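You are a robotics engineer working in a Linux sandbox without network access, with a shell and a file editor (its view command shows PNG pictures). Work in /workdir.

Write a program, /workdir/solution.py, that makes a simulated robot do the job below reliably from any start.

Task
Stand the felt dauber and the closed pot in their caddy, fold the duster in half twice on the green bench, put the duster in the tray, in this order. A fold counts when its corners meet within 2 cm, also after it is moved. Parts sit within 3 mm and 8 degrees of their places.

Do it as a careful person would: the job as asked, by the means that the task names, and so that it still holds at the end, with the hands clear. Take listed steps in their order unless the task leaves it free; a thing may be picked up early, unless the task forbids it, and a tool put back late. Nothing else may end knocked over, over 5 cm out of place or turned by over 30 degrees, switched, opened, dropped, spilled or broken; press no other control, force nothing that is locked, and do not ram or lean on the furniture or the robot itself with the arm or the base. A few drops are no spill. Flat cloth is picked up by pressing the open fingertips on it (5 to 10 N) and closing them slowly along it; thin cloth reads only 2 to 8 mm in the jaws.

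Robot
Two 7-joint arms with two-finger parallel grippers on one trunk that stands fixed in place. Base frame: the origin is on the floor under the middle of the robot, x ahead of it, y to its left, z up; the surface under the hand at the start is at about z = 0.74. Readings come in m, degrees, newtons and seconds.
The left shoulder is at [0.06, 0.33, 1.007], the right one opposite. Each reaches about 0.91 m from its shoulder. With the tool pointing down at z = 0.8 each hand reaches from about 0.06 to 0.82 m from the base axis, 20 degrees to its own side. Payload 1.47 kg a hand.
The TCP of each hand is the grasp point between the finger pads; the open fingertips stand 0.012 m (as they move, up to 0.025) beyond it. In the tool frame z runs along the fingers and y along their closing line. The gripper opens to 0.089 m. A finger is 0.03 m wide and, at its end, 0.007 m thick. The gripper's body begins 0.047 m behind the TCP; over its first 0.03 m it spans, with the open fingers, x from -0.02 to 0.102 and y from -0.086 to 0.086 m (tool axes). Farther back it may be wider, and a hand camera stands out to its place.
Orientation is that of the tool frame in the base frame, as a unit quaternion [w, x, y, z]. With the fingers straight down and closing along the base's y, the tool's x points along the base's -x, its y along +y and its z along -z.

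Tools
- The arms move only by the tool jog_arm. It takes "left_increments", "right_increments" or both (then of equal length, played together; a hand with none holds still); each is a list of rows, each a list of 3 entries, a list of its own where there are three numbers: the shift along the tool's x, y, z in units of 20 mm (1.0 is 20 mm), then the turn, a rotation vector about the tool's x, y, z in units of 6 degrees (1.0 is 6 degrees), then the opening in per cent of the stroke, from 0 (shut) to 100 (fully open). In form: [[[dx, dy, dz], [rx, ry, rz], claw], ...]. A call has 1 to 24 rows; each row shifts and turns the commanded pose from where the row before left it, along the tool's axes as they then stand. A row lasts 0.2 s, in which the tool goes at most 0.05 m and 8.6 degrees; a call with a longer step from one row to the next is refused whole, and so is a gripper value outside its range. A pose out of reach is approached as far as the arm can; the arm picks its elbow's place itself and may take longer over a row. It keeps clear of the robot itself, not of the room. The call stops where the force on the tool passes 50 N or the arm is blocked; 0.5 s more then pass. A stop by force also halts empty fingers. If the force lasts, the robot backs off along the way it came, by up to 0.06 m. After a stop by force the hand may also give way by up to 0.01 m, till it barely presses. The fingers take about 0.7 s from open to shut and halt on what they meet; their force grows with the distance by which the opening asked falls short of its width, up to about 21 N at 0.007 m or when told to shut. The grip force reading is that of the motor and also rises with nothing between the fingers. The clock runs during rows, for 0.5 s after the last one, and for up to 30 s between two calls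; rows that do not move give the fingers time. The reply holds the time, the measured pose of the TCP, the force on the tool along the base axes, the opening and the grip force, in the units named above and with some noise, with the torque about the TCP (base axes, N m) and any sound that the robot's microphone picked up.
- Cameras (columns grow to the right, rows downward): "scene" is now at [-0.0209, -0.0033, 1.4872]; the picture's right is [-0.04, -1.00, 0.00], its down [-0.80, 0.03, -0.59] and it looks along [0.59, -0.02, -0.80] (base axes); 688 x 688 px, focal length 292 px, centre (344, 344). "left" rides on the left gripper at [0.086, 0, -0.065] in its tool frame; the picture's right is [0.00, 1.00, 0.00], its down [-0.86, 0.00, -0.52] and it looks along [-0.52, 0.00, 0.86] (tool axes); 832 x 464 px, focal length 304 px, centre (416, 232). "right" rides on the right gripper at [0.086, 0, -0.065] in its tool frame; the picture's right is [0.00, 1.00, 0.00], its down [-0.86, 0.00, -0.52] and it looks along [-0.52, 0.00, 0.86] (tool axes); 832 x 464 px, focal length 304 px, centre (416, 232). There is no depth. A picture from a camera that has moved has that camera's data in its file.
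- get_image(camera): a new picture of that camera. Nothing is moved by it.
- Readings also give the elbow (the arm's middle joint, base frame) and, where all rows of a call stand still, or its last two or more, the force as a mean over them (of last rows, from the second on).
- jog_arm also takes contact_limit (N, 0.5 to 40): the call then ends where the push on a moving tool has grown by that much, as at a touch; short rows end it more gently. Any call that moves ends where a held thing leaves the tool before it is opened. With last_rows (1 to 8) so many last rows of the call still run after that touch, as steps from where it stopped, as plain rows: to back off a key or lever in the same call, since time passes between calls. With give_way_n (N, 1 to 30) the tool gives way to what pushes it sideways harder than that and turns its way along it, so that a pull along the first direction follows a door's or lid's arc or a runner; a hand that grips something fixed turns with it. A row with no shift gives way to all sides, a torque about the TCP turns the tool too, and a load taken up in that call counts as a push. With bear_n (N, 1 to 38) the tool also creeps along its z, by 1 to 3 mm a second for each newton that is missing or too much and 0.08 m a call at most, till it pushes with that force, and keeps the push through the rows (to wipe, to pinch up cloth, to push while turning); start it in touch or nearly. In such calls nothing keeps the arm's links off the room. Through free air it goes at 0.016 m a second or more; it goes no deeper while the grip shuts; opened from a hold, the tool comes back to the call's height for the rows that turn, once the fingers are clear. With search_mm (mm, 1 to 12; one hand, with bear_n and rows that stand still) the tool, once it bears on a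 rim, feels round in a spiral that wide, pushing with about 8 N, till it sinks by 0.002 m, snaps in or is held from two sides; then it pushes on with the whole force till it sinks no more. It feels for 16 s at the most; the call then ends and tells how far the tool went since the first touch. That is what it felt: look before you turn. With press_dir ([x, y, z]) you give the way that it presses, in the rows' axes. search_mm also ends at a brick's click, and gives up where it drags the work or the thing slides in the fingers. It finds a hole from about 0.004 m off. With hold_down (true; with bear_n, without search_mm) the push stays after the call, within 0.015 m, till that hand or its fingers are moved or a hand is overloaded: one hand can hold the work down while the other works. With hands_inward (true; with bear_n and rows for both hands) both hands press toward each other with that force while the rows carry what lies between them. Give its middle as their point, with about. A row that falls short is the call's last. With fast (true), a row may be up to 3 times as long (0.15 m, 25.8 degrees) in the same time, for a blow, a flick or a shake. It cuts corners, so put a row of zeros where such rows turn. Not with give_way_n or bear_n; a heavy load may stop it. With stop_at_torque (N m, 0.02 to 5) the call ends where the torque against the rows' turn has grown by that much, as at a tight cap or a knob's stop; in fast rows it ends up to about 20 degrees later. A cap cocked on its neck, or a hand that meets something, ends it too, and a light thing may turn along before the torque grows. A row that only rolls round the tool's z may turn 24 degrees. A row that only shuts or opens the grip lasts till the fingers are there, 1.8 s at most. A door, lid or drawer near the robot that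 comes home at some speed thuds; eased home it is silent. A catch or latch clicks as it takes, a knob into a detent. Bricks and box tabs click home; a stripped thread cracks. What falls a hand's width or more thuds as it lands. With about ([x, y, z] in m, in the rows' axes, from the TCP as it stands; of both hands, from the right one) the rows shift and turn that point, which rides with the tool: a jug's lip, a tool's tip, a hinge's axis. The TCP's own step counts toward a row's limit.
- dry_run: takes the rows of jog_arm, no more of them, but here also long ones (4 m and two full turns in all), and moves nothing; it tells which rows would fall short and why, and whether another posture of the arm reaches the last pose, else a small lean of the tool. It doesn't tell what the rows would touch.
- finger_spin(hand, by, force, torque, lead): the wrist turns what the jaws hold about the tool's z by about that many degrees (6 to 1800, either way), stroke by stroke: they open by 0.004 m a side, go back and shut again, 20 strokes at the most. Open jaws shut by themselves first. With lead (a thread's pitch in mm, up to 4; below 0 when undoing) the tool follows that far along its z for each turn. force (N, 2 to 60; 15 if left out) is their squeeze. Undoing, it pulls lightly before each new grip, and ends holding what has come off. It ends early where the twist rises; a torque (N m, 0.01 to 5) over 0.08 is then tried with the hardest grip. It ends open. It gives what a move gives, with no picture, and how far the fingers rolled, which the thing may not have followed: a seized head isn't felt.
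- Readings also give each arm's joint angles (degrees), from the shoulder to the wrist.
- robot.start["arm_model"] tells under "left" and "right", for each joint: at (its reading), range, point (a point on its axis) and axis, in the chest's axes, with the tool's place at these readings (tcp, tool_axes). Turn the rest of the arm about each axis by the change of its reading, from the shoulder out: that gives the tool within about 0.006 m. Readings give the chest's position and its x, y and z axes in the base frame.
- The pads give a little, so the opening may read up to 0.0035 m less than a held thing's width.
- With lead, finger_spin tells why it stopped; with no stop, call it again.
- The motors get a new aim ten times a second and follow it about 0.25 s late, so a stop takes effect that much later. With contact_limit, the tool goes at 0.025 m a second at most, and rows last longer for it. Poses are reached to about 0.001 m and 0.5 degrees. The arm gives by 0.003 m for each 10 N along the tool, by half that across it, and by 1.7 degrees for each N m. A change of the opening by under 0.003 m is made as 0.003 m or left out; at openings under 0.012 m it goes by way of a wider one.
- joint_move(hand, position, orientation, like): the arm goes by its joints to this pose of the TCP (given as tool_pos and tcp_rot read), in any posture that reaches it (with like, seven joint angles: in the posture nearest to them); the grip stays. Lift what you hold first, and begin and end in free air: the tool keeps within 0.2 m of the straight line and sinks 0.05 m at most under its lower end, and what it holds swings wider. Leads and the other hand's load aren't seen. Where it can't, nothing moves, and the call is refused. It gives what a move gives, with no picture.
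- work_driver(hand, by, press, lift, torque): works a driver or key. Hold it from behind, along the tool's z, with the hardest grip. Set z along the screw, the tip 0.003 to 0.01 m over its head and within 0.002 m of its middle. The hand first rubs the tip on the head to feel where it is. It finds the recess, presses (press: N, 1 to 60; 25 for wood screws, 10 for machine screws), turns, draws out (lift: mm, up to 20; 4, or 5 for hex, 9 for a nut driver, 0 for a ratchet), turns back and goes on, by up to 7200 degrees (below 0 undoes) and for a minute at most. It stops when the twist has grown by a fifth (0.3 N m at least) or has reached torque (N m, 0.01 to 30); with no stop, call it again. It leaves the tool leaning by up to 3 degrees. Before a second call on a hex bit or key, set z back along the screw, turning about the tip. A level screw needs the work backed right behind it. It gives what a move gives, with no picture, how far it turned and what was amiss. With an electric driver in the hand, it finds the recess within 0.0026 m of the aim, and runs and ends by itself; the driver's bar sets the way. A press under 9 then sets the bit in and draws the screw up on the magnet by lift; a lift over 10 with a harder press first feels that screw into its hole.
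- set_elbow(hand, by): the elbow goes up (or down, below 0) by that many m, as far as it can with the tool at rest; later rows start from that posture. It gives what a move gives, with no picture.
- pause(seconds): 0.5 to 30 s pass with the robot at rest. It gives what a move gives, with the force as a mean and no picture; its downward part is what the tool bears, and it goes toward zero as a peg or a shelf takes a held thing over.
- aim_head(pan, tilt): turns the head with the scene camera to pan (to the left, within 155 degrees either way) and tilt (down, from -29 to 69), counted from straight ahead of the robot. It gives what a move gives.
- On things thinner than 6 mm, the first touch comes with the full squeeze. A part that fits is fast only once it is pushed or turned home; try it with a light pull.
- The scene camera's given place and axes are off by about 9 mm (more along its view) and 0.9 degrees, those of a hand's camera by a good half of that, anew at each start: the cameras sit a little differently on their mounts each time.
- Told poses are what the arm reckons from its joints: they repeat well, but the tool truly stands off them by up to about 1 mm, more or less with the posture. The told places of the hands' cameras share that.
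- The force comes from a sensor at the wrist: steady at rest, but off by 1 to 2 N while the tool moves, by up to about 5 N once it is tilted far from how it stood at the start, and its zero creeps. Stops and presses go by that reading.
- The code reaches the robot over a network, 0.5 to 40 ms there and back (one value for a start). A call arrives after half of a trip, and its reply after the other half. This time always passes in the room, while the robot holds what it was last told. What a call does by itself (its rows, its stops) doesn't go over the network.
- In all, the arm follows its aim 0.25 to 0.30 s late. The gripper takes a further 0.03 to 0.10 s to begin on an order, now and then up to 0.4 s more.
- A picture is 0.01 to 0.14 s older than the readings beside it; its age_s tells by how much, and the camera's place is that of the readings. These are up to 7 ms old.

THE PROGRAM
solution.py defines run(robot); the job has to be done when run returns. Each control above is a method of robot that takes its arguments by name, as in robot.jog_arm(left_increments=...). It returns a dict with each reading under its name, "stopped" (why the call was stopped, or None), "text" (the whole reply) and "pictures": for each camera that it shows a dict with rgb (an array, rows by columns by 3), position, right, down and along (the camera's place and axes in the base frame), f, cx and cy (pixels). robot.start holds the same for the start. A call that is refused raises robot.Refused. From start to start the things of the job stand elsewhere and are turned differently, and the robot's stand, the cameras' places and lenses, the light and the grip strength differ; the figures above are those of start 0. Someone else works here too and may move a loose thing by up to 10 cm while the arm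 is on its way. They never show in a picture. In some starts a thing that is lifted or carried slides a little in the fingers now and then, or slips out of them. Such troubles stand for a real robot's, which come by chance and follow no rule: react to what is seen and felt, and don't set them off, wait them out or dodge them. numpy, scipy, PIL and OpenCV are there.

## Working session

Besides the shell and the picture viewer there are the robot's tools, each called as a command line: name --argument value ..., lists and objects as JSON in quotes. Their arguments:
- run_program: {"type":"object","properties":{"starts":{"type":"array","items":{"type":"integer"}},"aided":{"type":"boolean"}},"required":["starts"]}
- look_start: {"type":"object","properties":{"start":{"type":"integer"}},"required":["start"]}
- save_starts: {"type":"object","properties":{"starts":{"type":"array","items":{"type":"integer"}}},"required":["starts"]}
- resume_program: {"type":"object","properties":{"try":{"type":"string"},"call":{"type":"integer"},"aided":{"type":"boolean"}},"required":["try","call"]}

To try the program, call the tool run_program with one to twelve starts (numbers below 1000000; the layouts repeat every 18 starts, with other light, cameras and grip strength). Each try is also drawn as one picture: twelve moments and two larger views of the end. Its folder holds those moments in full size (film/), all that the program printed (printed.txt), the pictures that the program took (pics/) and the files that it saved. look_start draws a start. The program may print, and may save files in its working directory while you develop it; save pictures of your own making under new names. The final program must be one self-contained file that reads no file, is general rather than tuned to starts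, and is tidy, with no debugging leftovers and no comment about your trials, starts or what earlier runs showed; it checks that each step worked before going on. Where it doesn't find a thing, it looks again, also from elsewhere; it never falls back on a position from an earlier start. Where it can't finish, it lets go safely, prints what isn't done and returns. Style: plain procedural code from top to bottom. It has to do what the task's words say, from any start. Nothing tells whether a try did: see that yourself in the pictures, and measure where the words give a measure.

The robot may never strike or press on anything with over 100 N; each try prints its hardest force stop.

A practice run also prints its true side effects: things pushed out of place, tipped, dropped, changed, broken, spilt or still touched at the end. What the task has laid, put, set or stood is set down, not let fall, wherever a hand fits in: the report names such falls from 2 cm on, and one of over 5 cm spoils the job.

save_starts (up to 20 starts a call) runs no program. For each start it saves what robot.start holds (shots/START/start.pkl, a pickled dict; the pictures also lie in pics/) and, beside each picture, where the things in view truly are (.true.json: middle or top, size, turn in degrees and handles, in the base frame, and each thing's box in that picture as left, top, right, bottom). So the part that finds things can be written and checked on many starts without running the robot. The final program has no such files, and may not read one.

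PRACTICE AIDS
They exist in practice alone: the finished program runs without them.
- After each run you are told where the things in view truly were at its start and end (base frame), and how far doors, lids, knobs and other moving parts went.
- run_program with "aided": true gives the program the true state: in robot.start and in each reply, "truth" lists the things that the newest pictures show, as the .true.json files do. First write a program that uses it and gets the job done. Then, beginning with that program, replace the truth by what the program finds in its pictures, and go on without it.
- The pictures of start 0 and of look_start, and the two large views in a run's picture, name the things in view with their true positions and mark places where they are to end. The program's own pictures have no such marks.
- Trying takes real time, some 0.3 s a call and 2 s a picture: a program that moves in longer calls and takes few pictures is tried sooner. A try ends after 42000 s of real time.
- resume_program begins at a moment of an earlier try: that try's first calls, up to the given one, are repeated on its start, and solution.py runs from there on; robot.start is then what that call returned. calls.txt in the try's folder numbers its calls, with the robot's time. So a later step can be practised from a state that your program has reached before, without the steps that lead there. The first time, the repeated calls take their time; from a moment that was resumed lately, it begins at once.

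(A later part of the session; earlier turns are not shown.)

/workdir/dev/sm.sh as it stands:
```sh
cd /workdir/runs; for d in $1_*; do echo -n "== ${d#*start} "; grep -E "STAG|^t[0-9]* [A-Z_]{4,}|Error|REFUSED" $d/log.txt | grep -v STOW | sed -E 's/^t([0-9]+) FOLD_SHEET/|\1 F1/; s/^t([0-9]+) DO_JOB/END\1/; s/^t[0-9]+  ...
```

run_program --starts '[250,251,252,253,254,255,256,257,258,259,260,261]' --aided true

```text
start 250: the program ran to its end; ended at 436 s after 235 calls; force stops 0; side effects: none; picture: runs/163_start250/film.png
truly, at the start (base frame, m): caddy middle [0.443, -0.146, 0.748], turned -100.0 degrees; turned pot middle [0.346, -0.168, 0.759], turned 165.0 degrees; turned lid middle [0.419, -0.015, 0.756], turned 44.0 degrees; felt dauber middle [0.394, -0.253, 0.767], turned -131.0 degrees; duster middle [0.442, 0.207, 0.754], its own corners [[0.511, 0.195, 0.742], [0.531, 0.154, 0.761], [0.318, 0.185, 0.741], [0.442, 0.3, 0.741]], 30% lying open; green bench top [0.64, -0.27, 0.74], turned 180.0 degrees; tray top [0.642, -0.118, 0.745], turned -76.0 degrees; maple pillar middle [0.412, -0.323, 0.822], turned -90.0 degrees; maple pillar middle [0.412, -0.371, 0.822], turned -90.0 degrees; red candle middle [0.358, -0.323, 0.78], turned -90.0 degrees; maple pillar middle [0.412, -0.419, 0.822], turned -90.0 degrees; red candle middle [0.358, -0.371, 0.78], turned -90.0 degrees; maple pillar middle [0.412, -0.467, 0.822], turned -90.0 degrees; red candle middle [0.358, -0.419, 0.78], turned -90.0 degrees; pillar rack middle [0.385, -0.395, 0.752], turned -90.0 degrees; red candle middle [0.358, -0.467, 0.78], turned -90.0 degrees
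truly, at the end (base frame, m): caddy middle [0.443, -0.146, 0.748], turned -100.0 degrees; turned pot middle [0.346, -0.168, 0.759], turned 165.0 degrees; turned lid middle [0.419, -0.015, 0.756], turned 44.0 degrees; felt dauber middle [0.394, -0.253, 0.767], turned -131.0 degrees; duster middle [0.64, -0.12, 0.75], its own corners [[0.708, -0.055, 0.752], [0.699, -0.036, 0.746], [0.697, -0.037, 0.747], [0.693, -0.028, 0.746]], 24% lying open; green bench top [0.64, -0.27, 0.74], turned 180.0 degrees; tray top [0.642, -0.118, 0.745], turned -76.0 degrees; maple pillar middle [0.412, -0.467, 0.822], turned -90.0 degrees; fan shaft middle [0.358, -0.734, 0.825], turned -90.0 degrees; maple pillar middle [0.412, -0.419, 0.822], turned -90.0 degrees; turned tree middle [0.358, -0.546, 0.783], turned -90.0 degrees; turned tree middle [0.358, -0.593, 0.783], turned -90.0 degrees; turned tree middle [0.358, -0.64, 0.783], turned -90.0 degrees; red candle middle [0.358, -0.467, 0.78], turned -90.0 degrees; maple pillar middle [0.412, -0.371, 0.822], turned -90.0 degrees; turned tree middle [0.358, -0.687, 0.783], turned -90.0 degrees
truly, parts that move: postal carton back bottom flap turns from 90 (shut) to 0 (open) degrees: 0 at the start, 0 to 0 on the way, 0 at the end; postal carton back wall turns from 90 (shut) to 0 (open) degrees: 178 at the start, 178 to 178 on the way, 178 at the end; postal carton back top flap turns from 90 (shut) to 0 (open) degrees: 0 at the start, 0 to 0 on the way, 0 at the end; postal carton front bottom flap turns from 90 (shut) to 0 (open) degrees: 0 at the start, 0 to 0 on the way, 0 at the end; postal carton left bottom flap turns from 90 (shut) to 0 (open) degrees: 0 at the start, 0 to 0 on the way, 0 at the end
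Not done: time.

start 251: the program ran to its end; ended at 493 s after 263 calls; force stops 0; side effects: wx lid on the floor; picture: runs/163_start251/film.png
truly, at the start (base frame, m): caddy middle [0.446, -0.237, 0.748], turned -93.0 degrees; turned pot middle [0.414, -0.117, 0.759], turned -85.0 degrees; turned lid middle [0.338, -0.058, 0.756], turned 94.0 degrees; felt dauber middle [0.444, -0.362, 0.767], turned -46.0 degrees; duster middle [0.421, 0.124, 0.755], its own corners [[0.469, 0.142, 0.741], [0.524, 0.085, 0.765], [0.32, 0.093, 0.742], [0.384, 0.209, 0.741]], 28% lying open; green bench top [0.64, -0.37, 0.74], turned -180.0 degrees; tray top [0.646, -0.224, 0.745], turned -66.0 degrees; maple pillar middle [0.412, -0.423, 0.822], turned -90.0 degrees; maple pillar middle [0.412, -0.471, 0.822], turned -90.0 degrees; red candle middle [0.358, -0.423, 0.78], turned -90.0 degrees; maple pillar middle [0.412, -0.519, 0.822], turned -90.0 degrees; red candle middle [0.358, -0.471, 0.78], turned -90.0 degrees; maple pillar middle [0.412, -0.567, 0.822], turned -90.0 degrees; red candle middle [0.358, -0.519, 0.78], turned -90.0 degrees; pillar rack middle [0.385, -0.495, 0.752], turned -90.0 degrees; red candle middle [0.358, -0.567, 0.78], turned -90.0 degrees
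truly, at the end (base frame, m): caddy middle [0.446, -0.237, 0.748], turned -93.0 degrees; turned pot middle [0.414, -0.117, 0.759], turned -85.0 degrees; felt dauber middle [0.444, -0.362, 0.767], turned -46.0 degrees; duster middle [0.614, -0.192, 0.76], its own corners [[0.686, -0.136, 0.746], [0.66, -0.121, 0.751], [0.471, -0.17, 0.746], [0.594, -0.073, 0.741]], 34% lying open; green bench top [0.64, -0.37, 0.74], turned -180.0 degrees; tray top [0.646, -0.224, 0.745], turned -66.0 degrees; maple pillar middle [0.412, -0.567, 0.822], turned -90.0 degrees; maple pillar middle [0.412, -0.519, 0.822], turned -90.0 degrees; maple pillar middle [0.412, -0.471, 0.822], turned -90.0 degrees; maple pillar middle [0.412, -0.423, 0.822], turned -90.0 degrees; red candle middle [0.358, -0.567, 0.78], turned -90.0 degrees; red candle middle [0.358, -0.519, 0.78], turned -90.0 degrees; turned tree middle [0.358, -0.646, 0.783], turned -90.0 degrees; red candle middle [0.358, -0.471, 0.78], turned -90.0 degrees; postal carton back bottom flap middle [0.391, 0.6, 0.751], turned to 0.0 degrees (shut 90.0, open 0.0); pillar rack middle [0.385, -0.495, 0.752], turned -90.0 degrees
truly, parts that move: postal carton back bottom flap turns from 90 (shut) to 0 (open) degrees: 0 at the start, 0 to 0 on the way, 0 at the end; postal carton back wall turns from 90 (shut) to 0 (open) degrees: 178 at the start, 178 to 178 on the way, 178 at the end; postal carton back top flap turns from 90 (shut) to 0 (open) degrees: 0 at the start, 0 to 0 on the way, 0 at the end; postal carton front bottom flap turns from 90 (shut) to 0 (open) degrees: 0 at the start, 0 to 0 on the way, 0 at the end; postal carton left bottom flap turns from 90 (shut) to 0 (open) degrees: 0 at the start, 0 to 0 on the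 way, 0 at the end; postal carton left wall turns from 90 (shut) to 0 (open) degrees: 2 at the start, 2 to 2 on the way, 2 at the end; postal carton left top flap turns from 90 (shut) to 0 (open) degrees: 0 at the start, 0 to 0 on the way, 0 at the end
Not done: time.

start 252: the program ran to its end; ended at 340 s after 171 calls; force stops 0; side effects: none; picture: runs/163_start252/film.png
truly, at the start (base frame, m): caddy middle [0.496, -0.263, 0.748], turned -86.0 degrees; turned pot middle [0.501, -0.103, 0.759], turned -87.0 degrees; turned lid middle [0.41, -0.083, 0.756], turned -51.0 degrees; felt dauber middle [0.403, -0.231, 0.767], turned -127.0 degrees; duster middle [0.547, 0.089, 0.759], its own corners [[0.579, 0.126, 0.743], [0.646, 0.093, 0.761], [0.447, 0.03, 0.741], [0.511, 0.157, 0.744]], 25% lying open; green bench top [0.69, -0.37, 0.74], turned 180.0 degrees; tray top [0.69, -0.236, 0.745], turned -115.0 degrees; maple pillar middle [0.462, -0.423, 0.822], turned -90.0 degrees; maple pillar middle [0.462, -0.471, 0.822], turned -90.0 degrees; red candle middle [0.408, -0.423, 0.78], turned -90.0 degrees; red candle middle [0.408, -0.471, 0.78], turned -90.0 degrees; maple pillar middle [0.462, -0.519, 0.822], turned -90.0 degrees; red candle middle [0.408, -0.519, 0.78], turned -90.0 degrees; pillar rack middle [0.435, -0.495, 0.752], turned -90.0 degrees; maple pillar middle [0.462, -0.567, 0.822], turned -90.0 degrees; red candle middle [0.408, -0.567, 0.78], turned -90.0 degrees
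truly, at the end (base frame, m): caddy middle [0.496, -0.263, 0.748], turned -86.0 degrees; turned pot middle [0.501, -0.103, 0.759], turned -87.0 degrees; turned lid middle [0.409, -0.086, 0.756], turned -48.0 degrees; felt dauber middle [0.403, -0.231, 0.767], turned -127.0 degrees; duster middle [0.463, 0.145, 0.746], its own corners [[0.57, 0.052, 0.741], [0.525, 0.25, 0.741], [0.527, 0.251, 0.747], [0.513, 0.234, 0.747]], 34% lying open; green bench top [0.69, -0.37, 0.74], turned 180.0 degrees; tray top [0.69, -0.236, 0.745], turned -115.0 degrees; maple pillar middle [0.462, -0.567, 0.822], turned -90.0 degrees; maple pillar middle [0.462, -0.519, 0.822], turned -90.0 degrees; maple pillar middle [0.462, -0.471, 0.822], turned -90.0 degrees; maple pillar middle [0.462, -0.423, 0.822], turned -90.0 degrees; red candle middle [0.408, -0.567, 0.78], turned -90.0 degrees; red candle middle [0.408, -0.519, 0.78], turned -90.0 degrees; turned tree middle [0.408, -0.646, 0.783], turned -90.0 degrees; red candle middle [0.408, -0.471, 0.78], turned -90.0 degrees; turned tree middle [0.408, -0.693, 0.783], turned -90.0 degrees
truly, parts that move: postal carton right bottom flap turns from 90 (shut) to 0 (open) degrees: -0 at the start, -0 to -0 on the way, -0 at the end; postal carton back bottom flap turns from 90 (shut) to 0 (open) degrees: 0 at the start, 0 to 0 on the way, 0 at the end; postal carton right wall turns from 90 (shut) to 0 (open) degrees: 2 at the start, 2 to 2 on the way, 2 at the end; postal carton back wall turns from 90 (shut) to 0 (open) degrees: 178 at the start, 178 to 178 on the way, 178 at the end; postal carton back top flap turns from 90 (shut) to 0 (open) degrees: 0 at the start, 0 to 0 on the way, 0 at the end; postal carton front bottom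 flap turns from 90 (shut) to 0 (open) degrees: 0 at the start, 0 to 0 on the way, 0 at the end; postal carton left bottom flap turns from 90 (shut) to 0 (open) degrees: 0 at the start, 0 to 0 on the way, 0 at the end
Not done: time.

start 253: the program ran to its end; ended at 531 s after 269 calls; force stops 0; side effects: none; picture: runs/163_start253/film.png
truly, at the start (base frame, m): caddy middle [0.397, -0.249, 0.748], turned -96.0 degrees; turned pot middle [0.304, -0.087, 0.759], turned -106.0 degrees; turned lid middle [0.295, -0.236, 0.756], turned -151.0 degrees; felt dauber middle [0.398, -0.358, 0.767], turned 32.0 degrees; duster middle [0.403, 0.031, 0.756], its own corners [[0.436, 0.053, 0.741], [0.491, -0.007, 0.764], [0.294, -0.011, 0.741], [0.383, 0.107, 0.741]], 26% lying open; green bench top [0.59, -0.37, 0.74], turned -180.0 degrees; tray top [0.581, -0.246, 0.745], turned -82.0 degrees; maple pillar middle [0.362, -0.423, 0.822], turned -90.0 degrees; maple pillar middle [0.362, -0.471, 0.822], turned -90.0 degrees; maple pillar middle [0.362, -0.519, 0.822], turned -90.0 degrees; red candle middle [0.308, -0.423, 0.78], turned -90.0 degrees; red candle middle [0.308, -0.471, 0.78], turned -90.0 degrees; maple pillar middle [0.362, -0.567, 0.822], turned -90.0 degrees; red candle middle [0.308, -0.519, 0.78], turned -90.0 degrees; pillar rack middle [0.335, -0.495, 0.752], turned -90.0 degrees; vane wheel middle [0.528, -0.48, 0.763], turned -90.0 degrees
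truly, at the end (base frame, m): caddy middle [0.397, -0.249, 0.748], turned -96.0 degrees; turned pot middle [0.296, -0.14, 0.759], turned -107.0 degrees; turned lid middle [0.295, -0.236, 0.756], turned -151.0 degrees; felt dauber middle [0.398, -0.358, 0.767], turned 32.0 degrees; duster middle [0.584, -0.244, 0.748], its own corners [[0.647, -0.156, 0.746], [0.644, -0.16, 0.746], [0.657, -0.176, 0.755], [0.645, -0.155, 0.748]], 26% lying open; green bench top [0.59, -0.37, 0.74], turned -180.0 degrees; tray top [0.581, -0.246, 0.745], turned -82.0 degrees; maple pillar middle [0.362, -0.567, 0.822], turned -90.0 degrees; maple pillar middle [0.362, -0.519, 0.822], turned -90.0 degrees; maple pillar middle [0.362, -0.471, 0.822], turned -90.0 degrees; maple pillar middle [0.362, -0.423, 0.822], turned -90.0 degrees; red candle middle [0.308, -0.567, 0.78], turned -90.0 degrees; red candle middle [0.308, -0.519, 0.78], turned -90.0 degrees; postal carton back wall middle [0.43, 0.6, 0.751], turned to 178.0 degrees (shut 90.0, open 0.0); turned tree middle [0.308, -0.646, 0.783], turned -90.0 degrees; red candle middle [0.308, -0.471, 0.78], turned -90.0 degrees
truly, parts that move: postal carton back wall turns from 90 (shut) to 0 (open) degrees: 178 at the start, 178 to 178 on the way, 178 at the end; postal carton back bottom flap turns from 90 (shut) to 0 (open) degrees: 0 at the start, 0 to 0 on the way, 0 at the end; postal carton back top flap turns from 90 (shut) to 0 (open) degrees: 0 at the start, 0 to 0 on the way, 0 at the end; postal carton front bottom flap turns from 90 (shut) to 0 (open) degrees: 0 at the start, 0 to 0 on the way, 0 at the end; postal carton left wall turns from 90 (shut) to 0 (open) degrees: 2 at the start, 2 to 2 on the way, 2 at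 the end; postal carton left bottom flap turns from 90 (shut) to 0 (open) degrees: 0 at the start, 0 to 0 on the way, 0 at the end; postal carton left top flap turns from 90 (shut) to 0 (open) degrees: 0 at the start, 0 to 0 on the way, 0 at the end
Not done: time.

start 254: the program ran to its end; ended at 721 s after 370 calls; force stops 0; side effects: none; picture: runs/163_start254/film.png
truly, at the start (base frame, m): caddy middle [0.46, -0.245, 0.748], turned -75.0 degrees; turned pot middle [0.45, -0.071, 0.759], turned 76.0 degrees; turned lid middle [0.348, -0.209, 0.756], turned -109.0 degrees; felt dauber middle [0.335, -0.069, 0.767], turned -178.0 degrees; duster middle [0.507, 0.125, 0.756], its own corners [[0.525, 0.175, 0.741], [0.609, 0.163, 0.755], [0.42, 0.036, 0.741], [0.459, 0.19, 0.741]], 27% lying open; green bench top [0.64, -0.32, 0.74], turned 180.0 degrees; tray top [0.649, -0.207, 0.745], turned -81.0 degrees; maple pillar middle [0.412, -0.373, 0.822], turned -90.0 degrees; maple pillar middle [0.412, -0.421, 0.822], turned -90.0 degrees; red candle middle [0.358, -0.373, 0.78], turned -90.0 degrees; maple pillar middle [0.412, -0.469, 0.822], turned -90.0 degrees; red candle middle [0.358, -0.421, 0.78], turned -90.0 degrees; tray middle [0.649, -0.207, 0.755], turned -81.0 degrees; maple pillar middle [0.412, -0.517, 0.822], turned -90.0 degrees; vane wheel middle [0.578, -0.43, 0.763], turned -90.0 degrees; pillar rack middle [0.385, -0.445, 0.752], turned -90.0 degrees
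truly, at the end (base frame, m): caddy middle [0.46, -0.245, 0.748], turned -75.0 degrees; turned pot middle [0.45, -0.071, 0.759], turned 76.0 degrees; turned lid middle [0.348, -0.209, 0.756], turned -109.0 degrees; felt dauber middle [0.335, -0.069, 0.767], turned -178.0 degrees; duster middle [0.651, -0.22, 0.749], its own corners [[0.697, -0.127, 0.746], [0.705, -0.134, 0.746], [0.709, -0.137, 0.746], [0.702, -0.134, 0.747]], 25% lying open; green bench top [0.64, -0.32, 0.74], turned 180.0 degrees; tray top [0.649, -0.207, 0.745], turned -81.0 degrees; maple pillar middle [0.412, -0.517, 0.822], turned -90.0 degrees; maple pillar middle [0.412, -0.469, 0.822], turned -90.0 degrees; maple pillar middle [0.412, -0.421, 0.822], turned -90.0 degrees; turned tree middle [0.358, -0.596, 0.783], turned -90.0 degrees; red candle middle [0.358, -0.517, 0.78], turned -90.0 degrees; turned tree middle [0.358, -0.643, 0.783], turned -90.0 degrees; red candle middle [0.358, -0.469, 0.78], turned -90.0 degrees; maple pillar middle [0.412, -0.373, 0.822], turned -90.0 degrees; fan shaft middle [0.358, -0.784, 0.825], turned -90.0 degrees
truly, parts that move: postal carton back bottom flap turns from 90 (shut) to 0 (open) degrees: 0 at the start, 0 to 0 on the way, 0 at the end; postal carton right wall turns from 90 (shut) to 0 (open) degrees: 2 at the start, 2 to 2 on the way, 2 at the end; postal carton back wall turns from 90 (shut) to 0 (open) degrees: 178 at the start, 178 to 178 on the way, 178 at the end; postal carton back top flap turns from 90 (shut) to 0 (open) degrees: 0 at the start, 0 to 0 on the way, 0 at the end; postal carton front bottom flap turns from 90 (shut) to 0 (open) degrees: 0 at the start, 0 to 0 on the way, 0 at the end; postal carton left bottom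 flap turns from 90 (shut) to 0 (open) degrees: 0 at the start, 0 to 0 on the way, 0 at the end; postal carton left wall turns from 90 (shut) to 0 (open) degrees: 2 at the start, 2 to 2 on the way, 2 at the end; postal carton left top flap turns from 90 (shut) to 0 (open) degrees: 0 at the start, 0 to 0 on the way, 0 at the end
Not done: time.

start 255: the program ran to its end; ended at 720 s after 328 calls; force stops 0; side effects: none; picture: runs/163_start255/film.png
truly, at the start (base frame, m): caddy middle [0.4, -0.1, 0.748], turned -90.0 degrees; turned pot middle [0.301, -0.05, 0.759], turned 38.0 degrees; turned lid middle [0.372, 0.063, 0.756], turned -110.0 degrees; felt dauber middle [0.384, -0.203, 0.767], turned 22.0 degrees; duster middle [0.463, 0.233, 0.756], its own corners [[0.508, 0.251, 0.741], [0.549, 0.168, 0.761], [0.335, 0.225, 0.741], [0.469, 0.322, 0.741]], 29% lying open; green bench top [0.59, -0.22, 0.74], turned 180.0 degrees; tray top [0.589, -0.086, 0.745], turned -80.0 degrees; maple pillar middle [0.362, -0.273, 0.822], turned -90.0 degrees; maple pillar middle [0.362, -0.321, 0.822], turned -90.0 degrees; maple pillar middle [0.362, -0.369, 0.822], turned -90.0 degrees; vane wheel middle [0.528, -0.33, 0.763], turned -90.0 degrees; maple pillar middle [0.362, -0.417, 0.822], turned -90.0 degrees; red candle middle [0.308, -0.273, 0.78], turned -90.0 degrees; tray middle [0.589, -0.086, 0.755], turned -80.0 degrees; red candle middle [0.308, -0.321, 0.78], turned -90.0 degrees; pillar rack middle [0.335, -0.345, 0.752], turned -90.0 degrees
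truly, at the end (base frame, m): caddy middle [0.4, -0.1, 0.748], turned -90.0 degrees; turned pot middle [0.301, -0.05, 0.759], turned 38.0 degrees; turned lid middle [0.372, 0.063, 0.756], turned -110.0 degrees; felt dauber middle [0.384, -0.203, 0.767], turned 22.0 degrees; duster middle [0.545, 0.264, 0.742], its own corners [[0.646, 0.1, 0.745], [0.68, 0.401, 0.741], [0.409, 0.425, 0.741], [0.412, 0.131, 0.741]], 81% lying open; green bench top [0.59, -0.22, 0.74], turned 180.0 degrees; tray top [0.589, -0.086, 0.745], turned -80.0 degrees; fan shaft middle [0.308, -0.684, 0.825], turned -90.0 degrees; maple pillar middle [0.362, -0.417, 0.822], turned -90.0 degrees; red tape gun middle [0.454, 0.55, 0.769], turned 0.0 degrees; turned tree middle [0.308, -0.543, 0.783], turned -90.0 degrees; turned tree middle [0.308, -0.59, 0.783], turned -90.0 degrees; turned tree middle [0.308, -0.496, 0.783], turned -90.0 degrees; turned tree middle [0.308, -0.637, 0.783], turned -90.0 degrees; maple pillar middle [0.362, -0.369, 0.822], turned -90.0 degrees; pyramid base middle [0.495, -0.54, 0.755], turned -90.0 degrees
truly, parts that move: postal carton back wall turns from 90 (shut) to 0 (open) degrees: 178 at the start, 178 to 178 on the way, 178 at the end; postal carton back bottom flap turns from 90 (shut) to 0 (open) degrees: 0 at the start, 0 to 0 on the way, 0 at the end; postal carton back top flap turns from 90 (shut) to 0 (open) degrees: 0 at the start, 0 to 0 on the way, 0 at the end
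Not done: time.

start 256: the program ran to its end; ended at 697 s after 338 calls; force stops 0; side effects: none; picture: runs/163_start256/film.png
truly, at the start (base frame, m): caddy middle [0.518, -0.281, 0.748], turned -90.0 degrees; turned pot middle [0.507, -0.072, 0.759], turned 168.0 degrees; turned lid middle [0.422, -0.22, 0.756], turned -19.0 degrees; felt dauber middle [0.38, -0.342, 0.767], turned 67.0 degrees; duster middle [0.518, 0.073, 0.76], its own corners [[0.546, 0.123, 0.741], [0.608, 0.043, 0.754], [0.413, 0.011, 0.741], [0.496, 0.153, 0.742]], 26% lying open; green bench top [0.69, -0.37, 0.74], turned -180.0 degrees; tray top [0.699, -0.222, 0.745], turned -75.0 degrees; maple pillar middle [0.462, -0.423, 0.822], turned -90.0 degrees; maple pillar middle [0.462, -0.471, 0.822], turned -90.0 degrees; maple pillar middle [0.462, -0.519, 0.822], turned -90.0 degrees; red candle middle [0.408, -0.423, 0.78], turned -90.0 degrees; red candle middle [0.408, -0.471, 0.78], turned -90.0 degrees; maple pillar middle [0.462, -0.567, 0.822], turned -90.0 degrees; red candle middle [0.408, -0.519, 0.78], turned -90.0 degrees; pillar rack middle [0.435, -0.495, 0.752], turned -90.0 degrees; red candle middle [0.408, -0.567, 0.78], turned -90.0 degrees
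truly, at the end (base frame, m): caddy middle [0.518, -0.281, 0.748], turned -90.0 degrees; turned pot middle [0.511, -0.075, 0.759], turned 165.0 degrees; turned lid middle [0.422, -0.22, 0.756], turned -19.0 degrees; felt dauber middle [0.38, -0.342, 0.767], turned 67.0 degrees; duster middle [0.548, 0.1, 0.744], its own corners [[0.43, -0.054, 0.741], [0.446, 0.257, 0.743], [0.662, 0.256, 0.741], [0.644, -0.057, 0.741]], 76% lying open; green bench top [0.69, -0.37, 0.74], turned -180.0 degrees; tray top [0.699, -0.222, 0.745], turned -75.0 degrees; maple pillar middle [0.462, -0.567, 0.822], turned -90.0 degrees; maple pillar middle [0.462, -0.519, 0.822], turned -90.0 degrees; maple pillar middle [0.462, -0.471, 0.822], turned -90.0 degrees; maple pillar middle [0.462, -0.423, 0.822], turned -90.0 degrees; red candle middle [0.408, -0.567, 0.78], turned -90.0 degrees; red candle middle [0.408, -0.519, 0.78], turned -90.0 degrees; turned tree middle [0.408, -0.646, 0.783], turned -90.0 degrees; red candle middle [0.408, -0.471, 0.78], turned -90.0 degrees; turned tree middle [0.408, -0.693, 0.783], turned -90.0 degrees
truly, parts that move: postal carton back bottom flap turns from 90 (shut) to 0 (open) degrees: 0 at the start, 0 to 0 on the way, 0 at the end; postal carton back wall turns from 90 (shut) to 0 (open) degrees: 178 at the start, 178 to 178 on the way, 178 at the end; postal carton back top flap turns from 90 (shut) to 0 (open) degrees: 0 at the start, 0 to 0 on the way, 0 at the end; postal carton front bottom flap turns from 90 (shut) to 0 (open) degrees: 0 at the start, 0 to 0 on the way, 0 at the end; postal carton left bottom flap turns from 90 (shut) to 0 (open) degrees: 0 at the start, 0 to 0 on the way, 0 at the end; postal carton left wall turns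 from 90 (shut) to 0 (open) degrees: 2 at the start, 2 to 2 on the way, 2 at the end; postal carton left top flap turns from 90 (shut) to 0 (open) degrees: 0 at the start, 0 to 0 on the way, 0 at the end
Not done: time.

start 257: the program ran to its end; ended at 509 s after 267 calls; force stops 0; side effects: none; picture: runs/163_start257/film.png
truly, at the start (base frame, m): caddy middle [0.511, -0.266, 0.748], turned -82.0 degrees; turned pot middle [0.378, -0.12, 0.759], turned 31.0 degrees; turned lid middle [0.373, -0.261, 0.756], turned -38.0 degrees; felt dauber middle [0.516, -0.116, 0.767], turned -38.0 degrees; duster middle [0.598, 0.041, 0.76], its own corners [[0.625, 0.08, 0.742], [0.69, 0.018, 0.755], [0.502, -0.021, 0.741], [0.567, 0.115, 0.742]], 26% lying open; green bench top [0.69, -0.37, 0.74], turned -180.0 degrees; tray top [0.707, -0.244, 0.745], turned -70.0 degrees; turned tree middle [0.408, -0.646, 0.783], turned -90.0 degrees; turned tree middle [0.408, -0.693, 0.783], turned -90.0 degrees; fan shaft middle [0.408, -0.834, 0.825], turned -90.0 degrees; turned tree middle [0.408, -0.74, 0.783], turned -90.0 degrees; red candle middle [0.408, -0.567, 0.78], turned -90.0 degrees; maple pillar middle [0.462, -0.567, 0.822], turned -90.0 degrees; turned tree middle [0.408, -0.787, 0.783], turned -90.0 degrees; tree rack middle [0.408, -0.74, 0.765], turned -90.0 degrees; red candle middle [0.408, -0.519, 0.78], turned -90.0 degrees
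truly, at the end (base frame, m): caddy middle [0.511, -0.266, 0.748], turned -82.0 degrees; turned pot middle [0.378, -0.12, 0.759], turned 31.0 degrees; turned lid middle [0.373, -0.261, 0.756], turned -38.0 degrees; felt dauber middle [0.516, -0.116, 0.767], turned -38.0 degrees; duster middle [0.713, -0.239, 0.752], its own corners [[0.778, -0.166, 0.755], [0.771, -0.155, 0.746], [0.785, -0.167, 0.762], [0.777, -0.165, 0.755]], 25% lying open; green bench top [0.69, -0.37, 0.74], turned -180.0 degrees; tray top [0.707, -0.244, 0.745], turned -70.0 degrees; maple pillar middle [0.462, -0.567, 0.822], turned -90.0 degrees; maple pillar middle [0.462, -0.519, 0.822], turned -90.0 degrees; maple pillar middle [0.462, -0.471, 0.822], turned -90.0 degrees; maple pillar middle [0.462, -0.423, 0.822], turned -90.0 degrees; red candle middle [0.408, -0.567, 0.78], turned -90.0 degrees; red candle middle [0.408, -0.519, 0.78], turned -90.0 degrees; turned tree middle [0.408, -0.646, 0.783], turned -90.0 degrees; red candle middle [0.408, -0.471, 0.78], turned -90.0 degrees; turned tree middle [0.408, -0.693, 0.783], turned -90.0 degrees
truly, parts that move: postal carton back bottom flap turns from 90 (shut) to 0 (open) degrees: 0 at the start, 0 to 0 on the way, 0 at the end; postal carton back wall turns from 90 (shut) to 0 (open) degrees: 178 at the start, 178 to 178 on the way, 178 at the end; postal carton back top flap turns from 90 (shut) to 0 (open) degrees: 0 at the start, 0 to 0 on the way, 0 at the end; postal carton front bottom flap turns from 90 (shut) to 0 (open) degrees: 0 at the start, 0 to 0 on the way, 0 at the end; postal carton left bottom flap turns from 90 (shut) to 0 (open) degrees: 0 at the start, 0 to 0 on the way, 0 at the end; postal carton left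 wall turns from 90 (shut) to 0 (open) degrees: 2 at the start, 2 to 2 on the way, 2 at the end; postal carton left top flap turns from 90 (shut) to 0 (open) degrees: 0 at the start, 0 to 0 on the way, 0 at the end
Not done: time.

start 258: the program ran to its end; ended at 674 s after 335 calls; force stops 0; side effects: none; picture: runs/163_start258/film.png
truly, at the start (base frame, m): caddy middle [0.502, -0.127, 0.748], turned -113.0 degrees; turned pot middle [0.394, -0.167, 0.759], turned 98.0 degrees; turned lid middle [0.402, -0.294, 0.756], turned -164.0 degrees; felt dauber middle [0.409, -0.109, 0.767], turned 7.0 degrees; duster middle [0.532, 0.132, 0.764], its own corners [[0.552, 0.165, 0.74], [0.623, 0.13, 0.757], [0.443, 0.057, 0.742], [0.479, 0.193, 0.741]], 25% lying open; green bench top [0.69, -0.32, 0.74], turned 180.0 degrees; tray top [0.704, -0.176, 0.745], turned -94.0 degrees; maple pillar middle [0.462, -0.373, 0.822], turned -90.0 degrees; maple pillar middle [0.462, -0.421, 0.822], turned -90.0 degrees; maple pillar middle [0.462, -0.469, 0.822], turned -90.0 degrees; maple pillar middle [0.462, -0.517, 0.822], turned -90.0 degrees; red candle middle [0.408, -0.373, 0.78], turned -90.0 degrees; red candle middle [0.408, -0.421, 0.78], turned -90.0 degrees; red candle middle [0.408, -0.469, 0.78], turned -90.0 degrees; pillar rack middle [0.435, -0.445, 0.752], turned -90.0 degrees; vane wheel middle [0.628, -0.43, 0.763], turned -90.0 degrees
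truly, at the end (base frame, m): caddy middle [0.502, -0.127, 0.748], turned -113.0 degrees; turned pot middle [0.394, -0.167, 0.759], turned 98.0 degrees; turned lid middle [0.402, -0.294, 0.756], turned -164.0 degrees; felt dauber middle [0.409, -0.109, 0.767], turned 7.0 degrees; duster middle [0.537, 0.137, 0.741], its own corners [[0.395, -0.025, 0.741], [0.394, 0.291, 0.741], [0.644, 0.292, 0.741], [0.648, -0.015, 0.746]], 80% lying open; green bench top [0.69, -0.32, 0.74], turned 180.0 degrees; tray top [0.704, -0.176, 0.745], turned -94.0 degrees; maple pillar middle [0.462, -0.517, 0.822], turned -90.0 degrees; maple pillar middle [0.462, -0.469, 0.822], turned -90.0 degrees; maple pillar middle [0.462, -0.421, 0.822], turned -90.0 degrees; turned tree middle [0.408, -0.596, 0.783], turned -90.0 degrees; red candle middle [0.408, -0.517, 0.78], turned -90.0 degrees; turned tree middle [0.408, -0.643, 0.783], turned -90.0 degrees; red candle middle [0.408, -0.469, 0.78], turned -90.0 degrees; fan shaft middle [0.408, -0.784, 0.825], turned -90.0 degrees; maple pillar middle [0.462, -0.373, 0.822], turned -90.0 degrees
truly, parts that move: postal carton right bottom flap turns from 90 (shut) to 0 (open) degrees: -0 at the start, -0 to -0 on the way, -0 at the end; postal carton back bottom flap turns from 90 (shut) to 0 (open) degrees: 0 at the start, 0 to 0 on the way, 0 at the end; postal carton right wall turns from 90 (shut) to 0 (open) degrees: 2 at the start, 2 to 2 on the way, 2 at the end; postal carton back wall turns from 90 (shut) to 0 (open) degrees: 178 at the start, 178 to 178 on the way, 178 at the end; postal carton right top flap turns from 90 (shut) to 0 (open) degrees: -0 at the start, -0 to -0 on the way, -0 at the end; postal carton back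 top flap turns from 90 (shut) to 0 (open) degrees: 0 at the start, 0 to 0 on the way, 0 at the end; postal carton front bottom flap turns from 90 (shut) to 0 (open) degrees: 0 at the start, 0 to 0 on the way, 0 at the end; postal carton left bottom flap turns from 90 (shut) to 0 (open) degrees: 0 at the start, 0 to 0 on the way, 0 at the end
Not done: time.

start 259: the program ran to its end; ended at 457 s after 224 calls; force stops 0; side effects: none; picture: runs/163_start259/film.png
truly, at the start (base frame, m): caddy middle [0.339, -0.058, 0.748], turned 94.0 degrees; turned pot middle [0.253, -0.005, 0.759], turned 162.0 degrees; turned lid middle [0.343, -0.228, 0.756], turned 124.0 degrees; felt dauber middle [0.246, -0.236, 0.767], turned 8.0 degrees; duster middle [0.428, 0.191, 0.76], its own corners [[0.462, 0.236, 0.741], [0.516, 0.152, 0.756], [0.332, 0.146, 0.741], [0.406, 0.27, 0.742]], 26% lying open; green bench top [0.54, -0.27, 0.74], turned 180.0 degrees; tray top [0.563, -0.161, 0.745], turned -93.0 degrees; maple pillar middle [0.312, -0.323, 0.822], turned -90.0 degrees; vane wheel middle [0.478, -0.38, 0.763], turned -90.0 degrees; maple pillar middle [0.312, -0.371, 0.822], turned -90.0 degrees; maple pillar middle [0.312, -0.419, 0.822], turned -90.0 degrees; tray middle [0.563, -0.161, 0.755], turned -93.0 degrees; maple pillar middle [0.312, -0.467, 0.822], turned -90.0 degrees; red candle middle [0.258, -0.323, 0.78], turned -90.0 degrees; red candle middle [0.258, -0.371, 0.78], turned -90.0 degrees; pillar rack middle [0.285, -0.395, 0.752], turned -90.0 degrees
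truly, at the end (base frame, m): caddy middle [0.339, -0.058, 0.748], turned 94.0 degrees; turned pot middle [0.253, -0.005, 0.759], turned 162.0 degrees; turned lid middle [0.343, -0.228, 0.756], turned 124.0 degrees; felt dauber middle [0.246, -0.236, 0.767], turned 8.0 degrees; duster middle [0.553, -0.118, 0.757], its own corners [[0.648, -0.1, 0.746], [0.626, -0.072, 0.746], [0.446, 0.002, 0.741], [0.588, 0.001, 0.741]], 37% lying open; green bench top [0.54, -0.27, 0.74], turned 180.0 degrees; tray top [0.563, -0.161, 0.745], turned -93.0 degrees; maple pillar middle [0.312, -0.467, 0.822], turned -90.0 degrees; red tape gun middle [0.404, 0.5, 0.769], turned 0.0 degrees; maple pillar middle [0.312, -0.419, 0.822], turned -90.0 degrees; pyramid base middle [0.445, -0.59, 0.755], turned -90.0 degrees; fan shaft middle [0.258, -0.734, 0.825], turned -90.0 degrees; turned tree middle [0.258, -0.546, 0.783], turned -90.0 degrees; maple pillar middle [0.312, -0.371, 0.822], turned -90.0 degrees; turned tree middle [0.258, -0.593, 0.783], turned -90.0 degrees; turned tree middle [0.258, -0.64, 0.783], turned -90.0 degrees
truly, parts that move: postal carton right wall turns from 90 (shut) to 0 (open) degrees: 2 at the start, 2 to 2 on the way, 2 at the end; postal carton back wall turns from 90 (shut) to 0 (open) degrees: 178 at the start, 178 to 178 on the way, 178 at the end; postal carton back top flap turns from 90 (shut) to 0 (open) degrees: 0 at the start, 0 to 0 on the way, 0 at the end; postal carton right bottom flap turns from 90 (shut) to 0 (open) degrees: -0 at the start, -0 to -0 on the way, -0 at the end; postal carton back bottom flap turns from 90 (shut) to 0 (open) degrees: 0 at the start, 0 to 0 on the way, 0 at the end; postal carton left wall turns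 from 90 (shut) to 0 (open) degrees: 2 at the start, 2 to 2 on the way, 2 at the end; postal carton left top flap turns from 90 (shut) to 0 (open) degrees: 0 at the start, 0 to 0 on the way, 0 at the end
Not done: time.

start 260: the program ran to its end; ended at 716 s after 354 calls; force stops 0; side effects: none; picture: runs/163_start260/film.png
truly, at the start (base frame, m): caddy middle [0.555, -0.335, 0.748], turned -90.0 degrees; turned pot middle [0.569, -0.099, 0.759], turned 23.0 degrees; turned lid middle [0.452, -0.361, 0.756], turned -164.0 degrees; felt dauber middle [0.513, -0.217, 0.767], turned -41.0 degrees; duster middle [0.57, 0.064, 0.757], its own corners [[0.614, 0.089, 0.741], [0.664, 0.023, 0.756], [0.46, 0.037, 0.741], [0.566, 0.152, 0.741]], 29% lying open; green bench top [0.74, -0.42, 0.74], turned 180.0 degrees; tray top [0.739, -0.306, 0.745], turned -83.0 degrees; maple pillar middle [0.512, -0.473, 0.822], turned -90.0 degrees; red candle middle [0.458, -0.473, 0.78], turned -90.0 degrees; maple pillar middle [0.512, -0.521, 0.822], turned -90.0 degrees; red candle middle [0.458, -0.521, 0.78], turned -90.0 degrees; maple pillar middle [0.512, -0.569, 0.822], turned -90.0 degrees; red candle middle [0.458, -0.569, 0.78], turned -90.0 degrees; pillar rack middle [0.485, -0.545, 0.752], turned -90.0 degrees; maple pillar middle [0.512, -0.617, 0.822], turned -90.0 degrees; red candle middle [0.458, -0.617, 0.78], turned -90.0 degrees
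truly, at the end (base frame, m): caddy middle [0.555, -0.335, 0.748], turned -90.0 degrees; turned pot middle [0.56, -0.106, 0.759], turned 24.0 degrees; turned lid middle [0.452, -0.361, 0.756], turned -164.0 degrees; felt dauber middle [0.513, -0.217, 0.767], turned -41.0 degrees; duster middle [0.555, 0.053, 0.744], its own corners [[0.429, -0.084, 0.754], [0.695, -0.094, 0.741], [0.693, 0.208, 0.752], [0.447, 0.206, 0.741]], 78% lying open; green bench top [0.74, -0.42, 0.74], turned 180.0 degrees; tray top [0.739, -0.306, 0.745], turned -83.0 degrees; maple pillar middle [0.512, -0.569, 0.822], turned -90.0 degrees; maple pillar middle [0.512, -0.521, 0.822], turned -90.0 degrees; maple pillar middle [0.512, -0.617, 0.822], turned -90.0 degrees; maple pillar middle [0.512, -0.473, 0.822], turned -90.0 degrees; red candle middle [0.458, -0.569, 0.78], turned -90.0 degrees; red candle middle [0.458, -0.521, 0.78], turned -90.0 degrees; red candle middle [0.458, -0.617, 0.78], turned -90.0 degrees; red candle middle [0.458, -0.473, 0.78], turned -90.0 degrees; turned tree middle [0.458, -0.696, 0.783], turned -90.0 degrees
truly, parts that move: postal carton right bottom flap turns from 90 (shut) to 0 (open) degrees: -0 at the start, -0 to -0 on the way, -0 at the end; postal carton back bottom flap turns from 90 (shut) to 0 (open) degrees: 0 at the start, 0 to 0 on the way, 0 at the end; postal carton right wall turns from 90 (shut) to 0 (open) degrees: 2 at the start, 2 to 2 on the way, 2 at the end; postal carton back wall turns from 90 (shut) to 0 (open) degrees: 178 at the start, 178 to 178 on the way, 178 at the end; postal carton front bottom flap turns from 90 (shut) to 0 (open) degrees: 0 at the start, 0 to 0 on the way, 0 at the end; postal carton left bottom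 flap turns from 90 (shut) to 0 (open) degrees: 0 at the start, 0 to 0 on the way, 0 at the end; postal carton left wall turns from 90 (shut) to 0 (open) degrees: 2 at the start, 2 to 2 on the way, 2 at the end; postal carton back top flap turns from 90 (shut) to 0 (open) degrees: 0 at the start, 0 to 0 on the way, 0 at the end
Not done: time.

start 261: the program ran to its end; ended at 719 s after 335 calls; force stops 0; side effects: none; picture: runs/163_start261/film.png
truly, at the start (base frame, m): caddy middle [0.55, -0.15, 0.748], turned -90.0 degrees; turned pot middle [0.454, -0.072, 0.759], turned 52.0 degrees; turned lid middle [0.629, 0.04, 0.756], turned -150.0 degrees; felt dauber middle [0.463, -0.211, 0.767], turned 125.0 degrees; duster middle [0.57, 0.16, 0.759], its own corners [[0.598, 0.207, 0.743], [0.664, 0.144, 0.766], [0.479, 0.098, 0.741], [0.52, 0.248, 0.743]], 28% lying open; green bench top [0.74, -0.27, 0.74], turned 180.0 degrees; tray top [0.726, -0.149, 0.745], turned -101.0 degrees; maple pillar middle [0.512, -0.323, 0.822], turned -90.0 degrees; red candle middle [0.458, -0.323, 0.78], turned -90.0 degrees; maple pillar middle [0.512, -0.371, 0.822], turned -90.0 degrees; red candle middle [0.458, -0.371, 0.78], turned -90.0 degrees; maple pillar middle [0.512, -0.419, 0.822], turned -90.0 degrees; red candle middle [0.458, -0.419, 0.78], turned -90.0 degrees; pillar rack middle [0.485, -0.395, 0.752], turned -90.0 degrees; maple pillar middle [0.512, -0.467, 0.822], turned -90.0 degrees; tray middle [0.726, -0.149, 0.755], turned -101.0 degrees
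truly, at the end (base frame, m): caddy middle [0.55, -0.15, 0.748], turned -90.0 degrees; turned pot middle [0.454, -0.072, 0.759], turned 52.0 degrees; turned lid middle [0.597, 0.026, 0.756], turned -158.0 degrees; felt dauber middle [0.463, -0.211, 0.767], turned 125.0 degrees; duster middle [0.505, 0.203, 0.742], its own corners [[0.577, 0.364, 0.741], [0.577, 0.054, 0.749], [0.577, 0.046, 0.741], [0.575, 0.356, 0.741]], 49% lying open; green bench top [0.74, -0.27, 0.74], turned 180.0 degrees; tray top [0.726, -0.149, 0.745], turned -101.0 degrees; fan shaft middle [0.458, -0.734, 0.825], turned -90.0 degrees; maple pillar middle [0.512, -0.467, 0.822], turned -90.0 degrees; turned tree middle [0.458, -0.546, 0.783], turned -90.0 degrees; turned tree middle [0.458, -0.593, 0.783], turned -90.0 degrees; turned tree middle [0.458, -0.64, 0.783], turned -90.0 degrees; maple pillar middle [0.512, -0.419, 0.822], turned -90.0 degrees; red candle middle [0.458, -0.467, 0.78], turned -90.0 degrees; turned tree middle [0.458, -0.687, 0.783], turned -90.0 degrees; red candle middle [0.458, -0.419, 0.78], turned -90.0 degrees
truly, parts that move: postal carton back bottom flap turns from 90 (shut) to 0 (open) degrees: 0 at the start, 0 to 0 on the way, 0 at the end; postal carton back wall turns from 90 (shut) to 0 (open) degrees: 178 at the start, 178 to 178 on the way, 178 at the end; postal carton back top flap turns from 90 (shut) to 0 (open) degrees: 0 at the start, 0 to 0 on the way, 0 at the end; postal carton front bottom flap turns from 90 (shut) to 0 (open) degrees: 0 at the start, 0 to 0 on the way, 0 at the end
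Not done: time.
```

```bash
cd /workdir; ls runs | tail -3; sh dev/sm.sh 163 | cut -c1-220 | head -80; wc -l src/*.py
```

```text
163_start259
163_start260
163_start261
== 250 S S S |288 F1 STRIPg3,8 EDGE42 8.3>8.6 F2 BEFOREg14 E10 (2 9)g13 EDGE38 5.0>5.0 IN E29 (-12 27)g31 LAY False gap 31 
== 251 S S S |358 F1 STRIPg4,18 EDGE42 7.7>7.7 F2 BEFOREg19 E10 (9 -5)g10 EDGE38 11.5>11.5 IN LAY False 
== 252 S S S |289 F1 STRIPg6,9 EDGE42 9.9>9.2 F2 
== 253 SH S S S S |389 F1 STRIPg7,8 EDGE42 7.6>7.6 F2 BEFOREg15 E6 (-0 6)g14 EDGE38 6.1>6.1 IN E26 (-9 24)g25 LAY False gap 25 
== 254 S S O S |572 F1 STRIPg6,23 EDGE42 8.8>6.4 F2 BEFOREg50 E43 (25 -35)g52 FORCEDg52 EDGE38 7.2>7.2 IN E10 (-9 4)g16 LAY False gap 16 
== 255 S S S |321 F1 S S S S S 
== 256 S S |231 F1 S S S |499 F1 S S S 
== 257 S S S |365 F1 STRIPg6,9 EDGE42 8.4>8.7 F2 BEFOREg8 E9 (-9 2)g8 EDGE38 2.3>2.3 IN E18 (-7 16)g24 LAY False gap 24 
== 258 S S S |329 F1 S S S S 
== 259 S S S |317 F1 STRIPg3,4 EDGE42 7.6>7.6 F2 BEFOREg7 E7 (-7 1)g7 EDGE38 11.0>11.0 IN LAY False 
== 260 S S S O S S S 
== 261 S S S S S SH S S S S |705 F1 
  213 src/a_motion.py
  226 src/b_sight.py
  144 src/c_parts.py
  600 src/d_cloth.py
   54 src/e_main.py
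  106 src/z_dev.py
 1343 total
```

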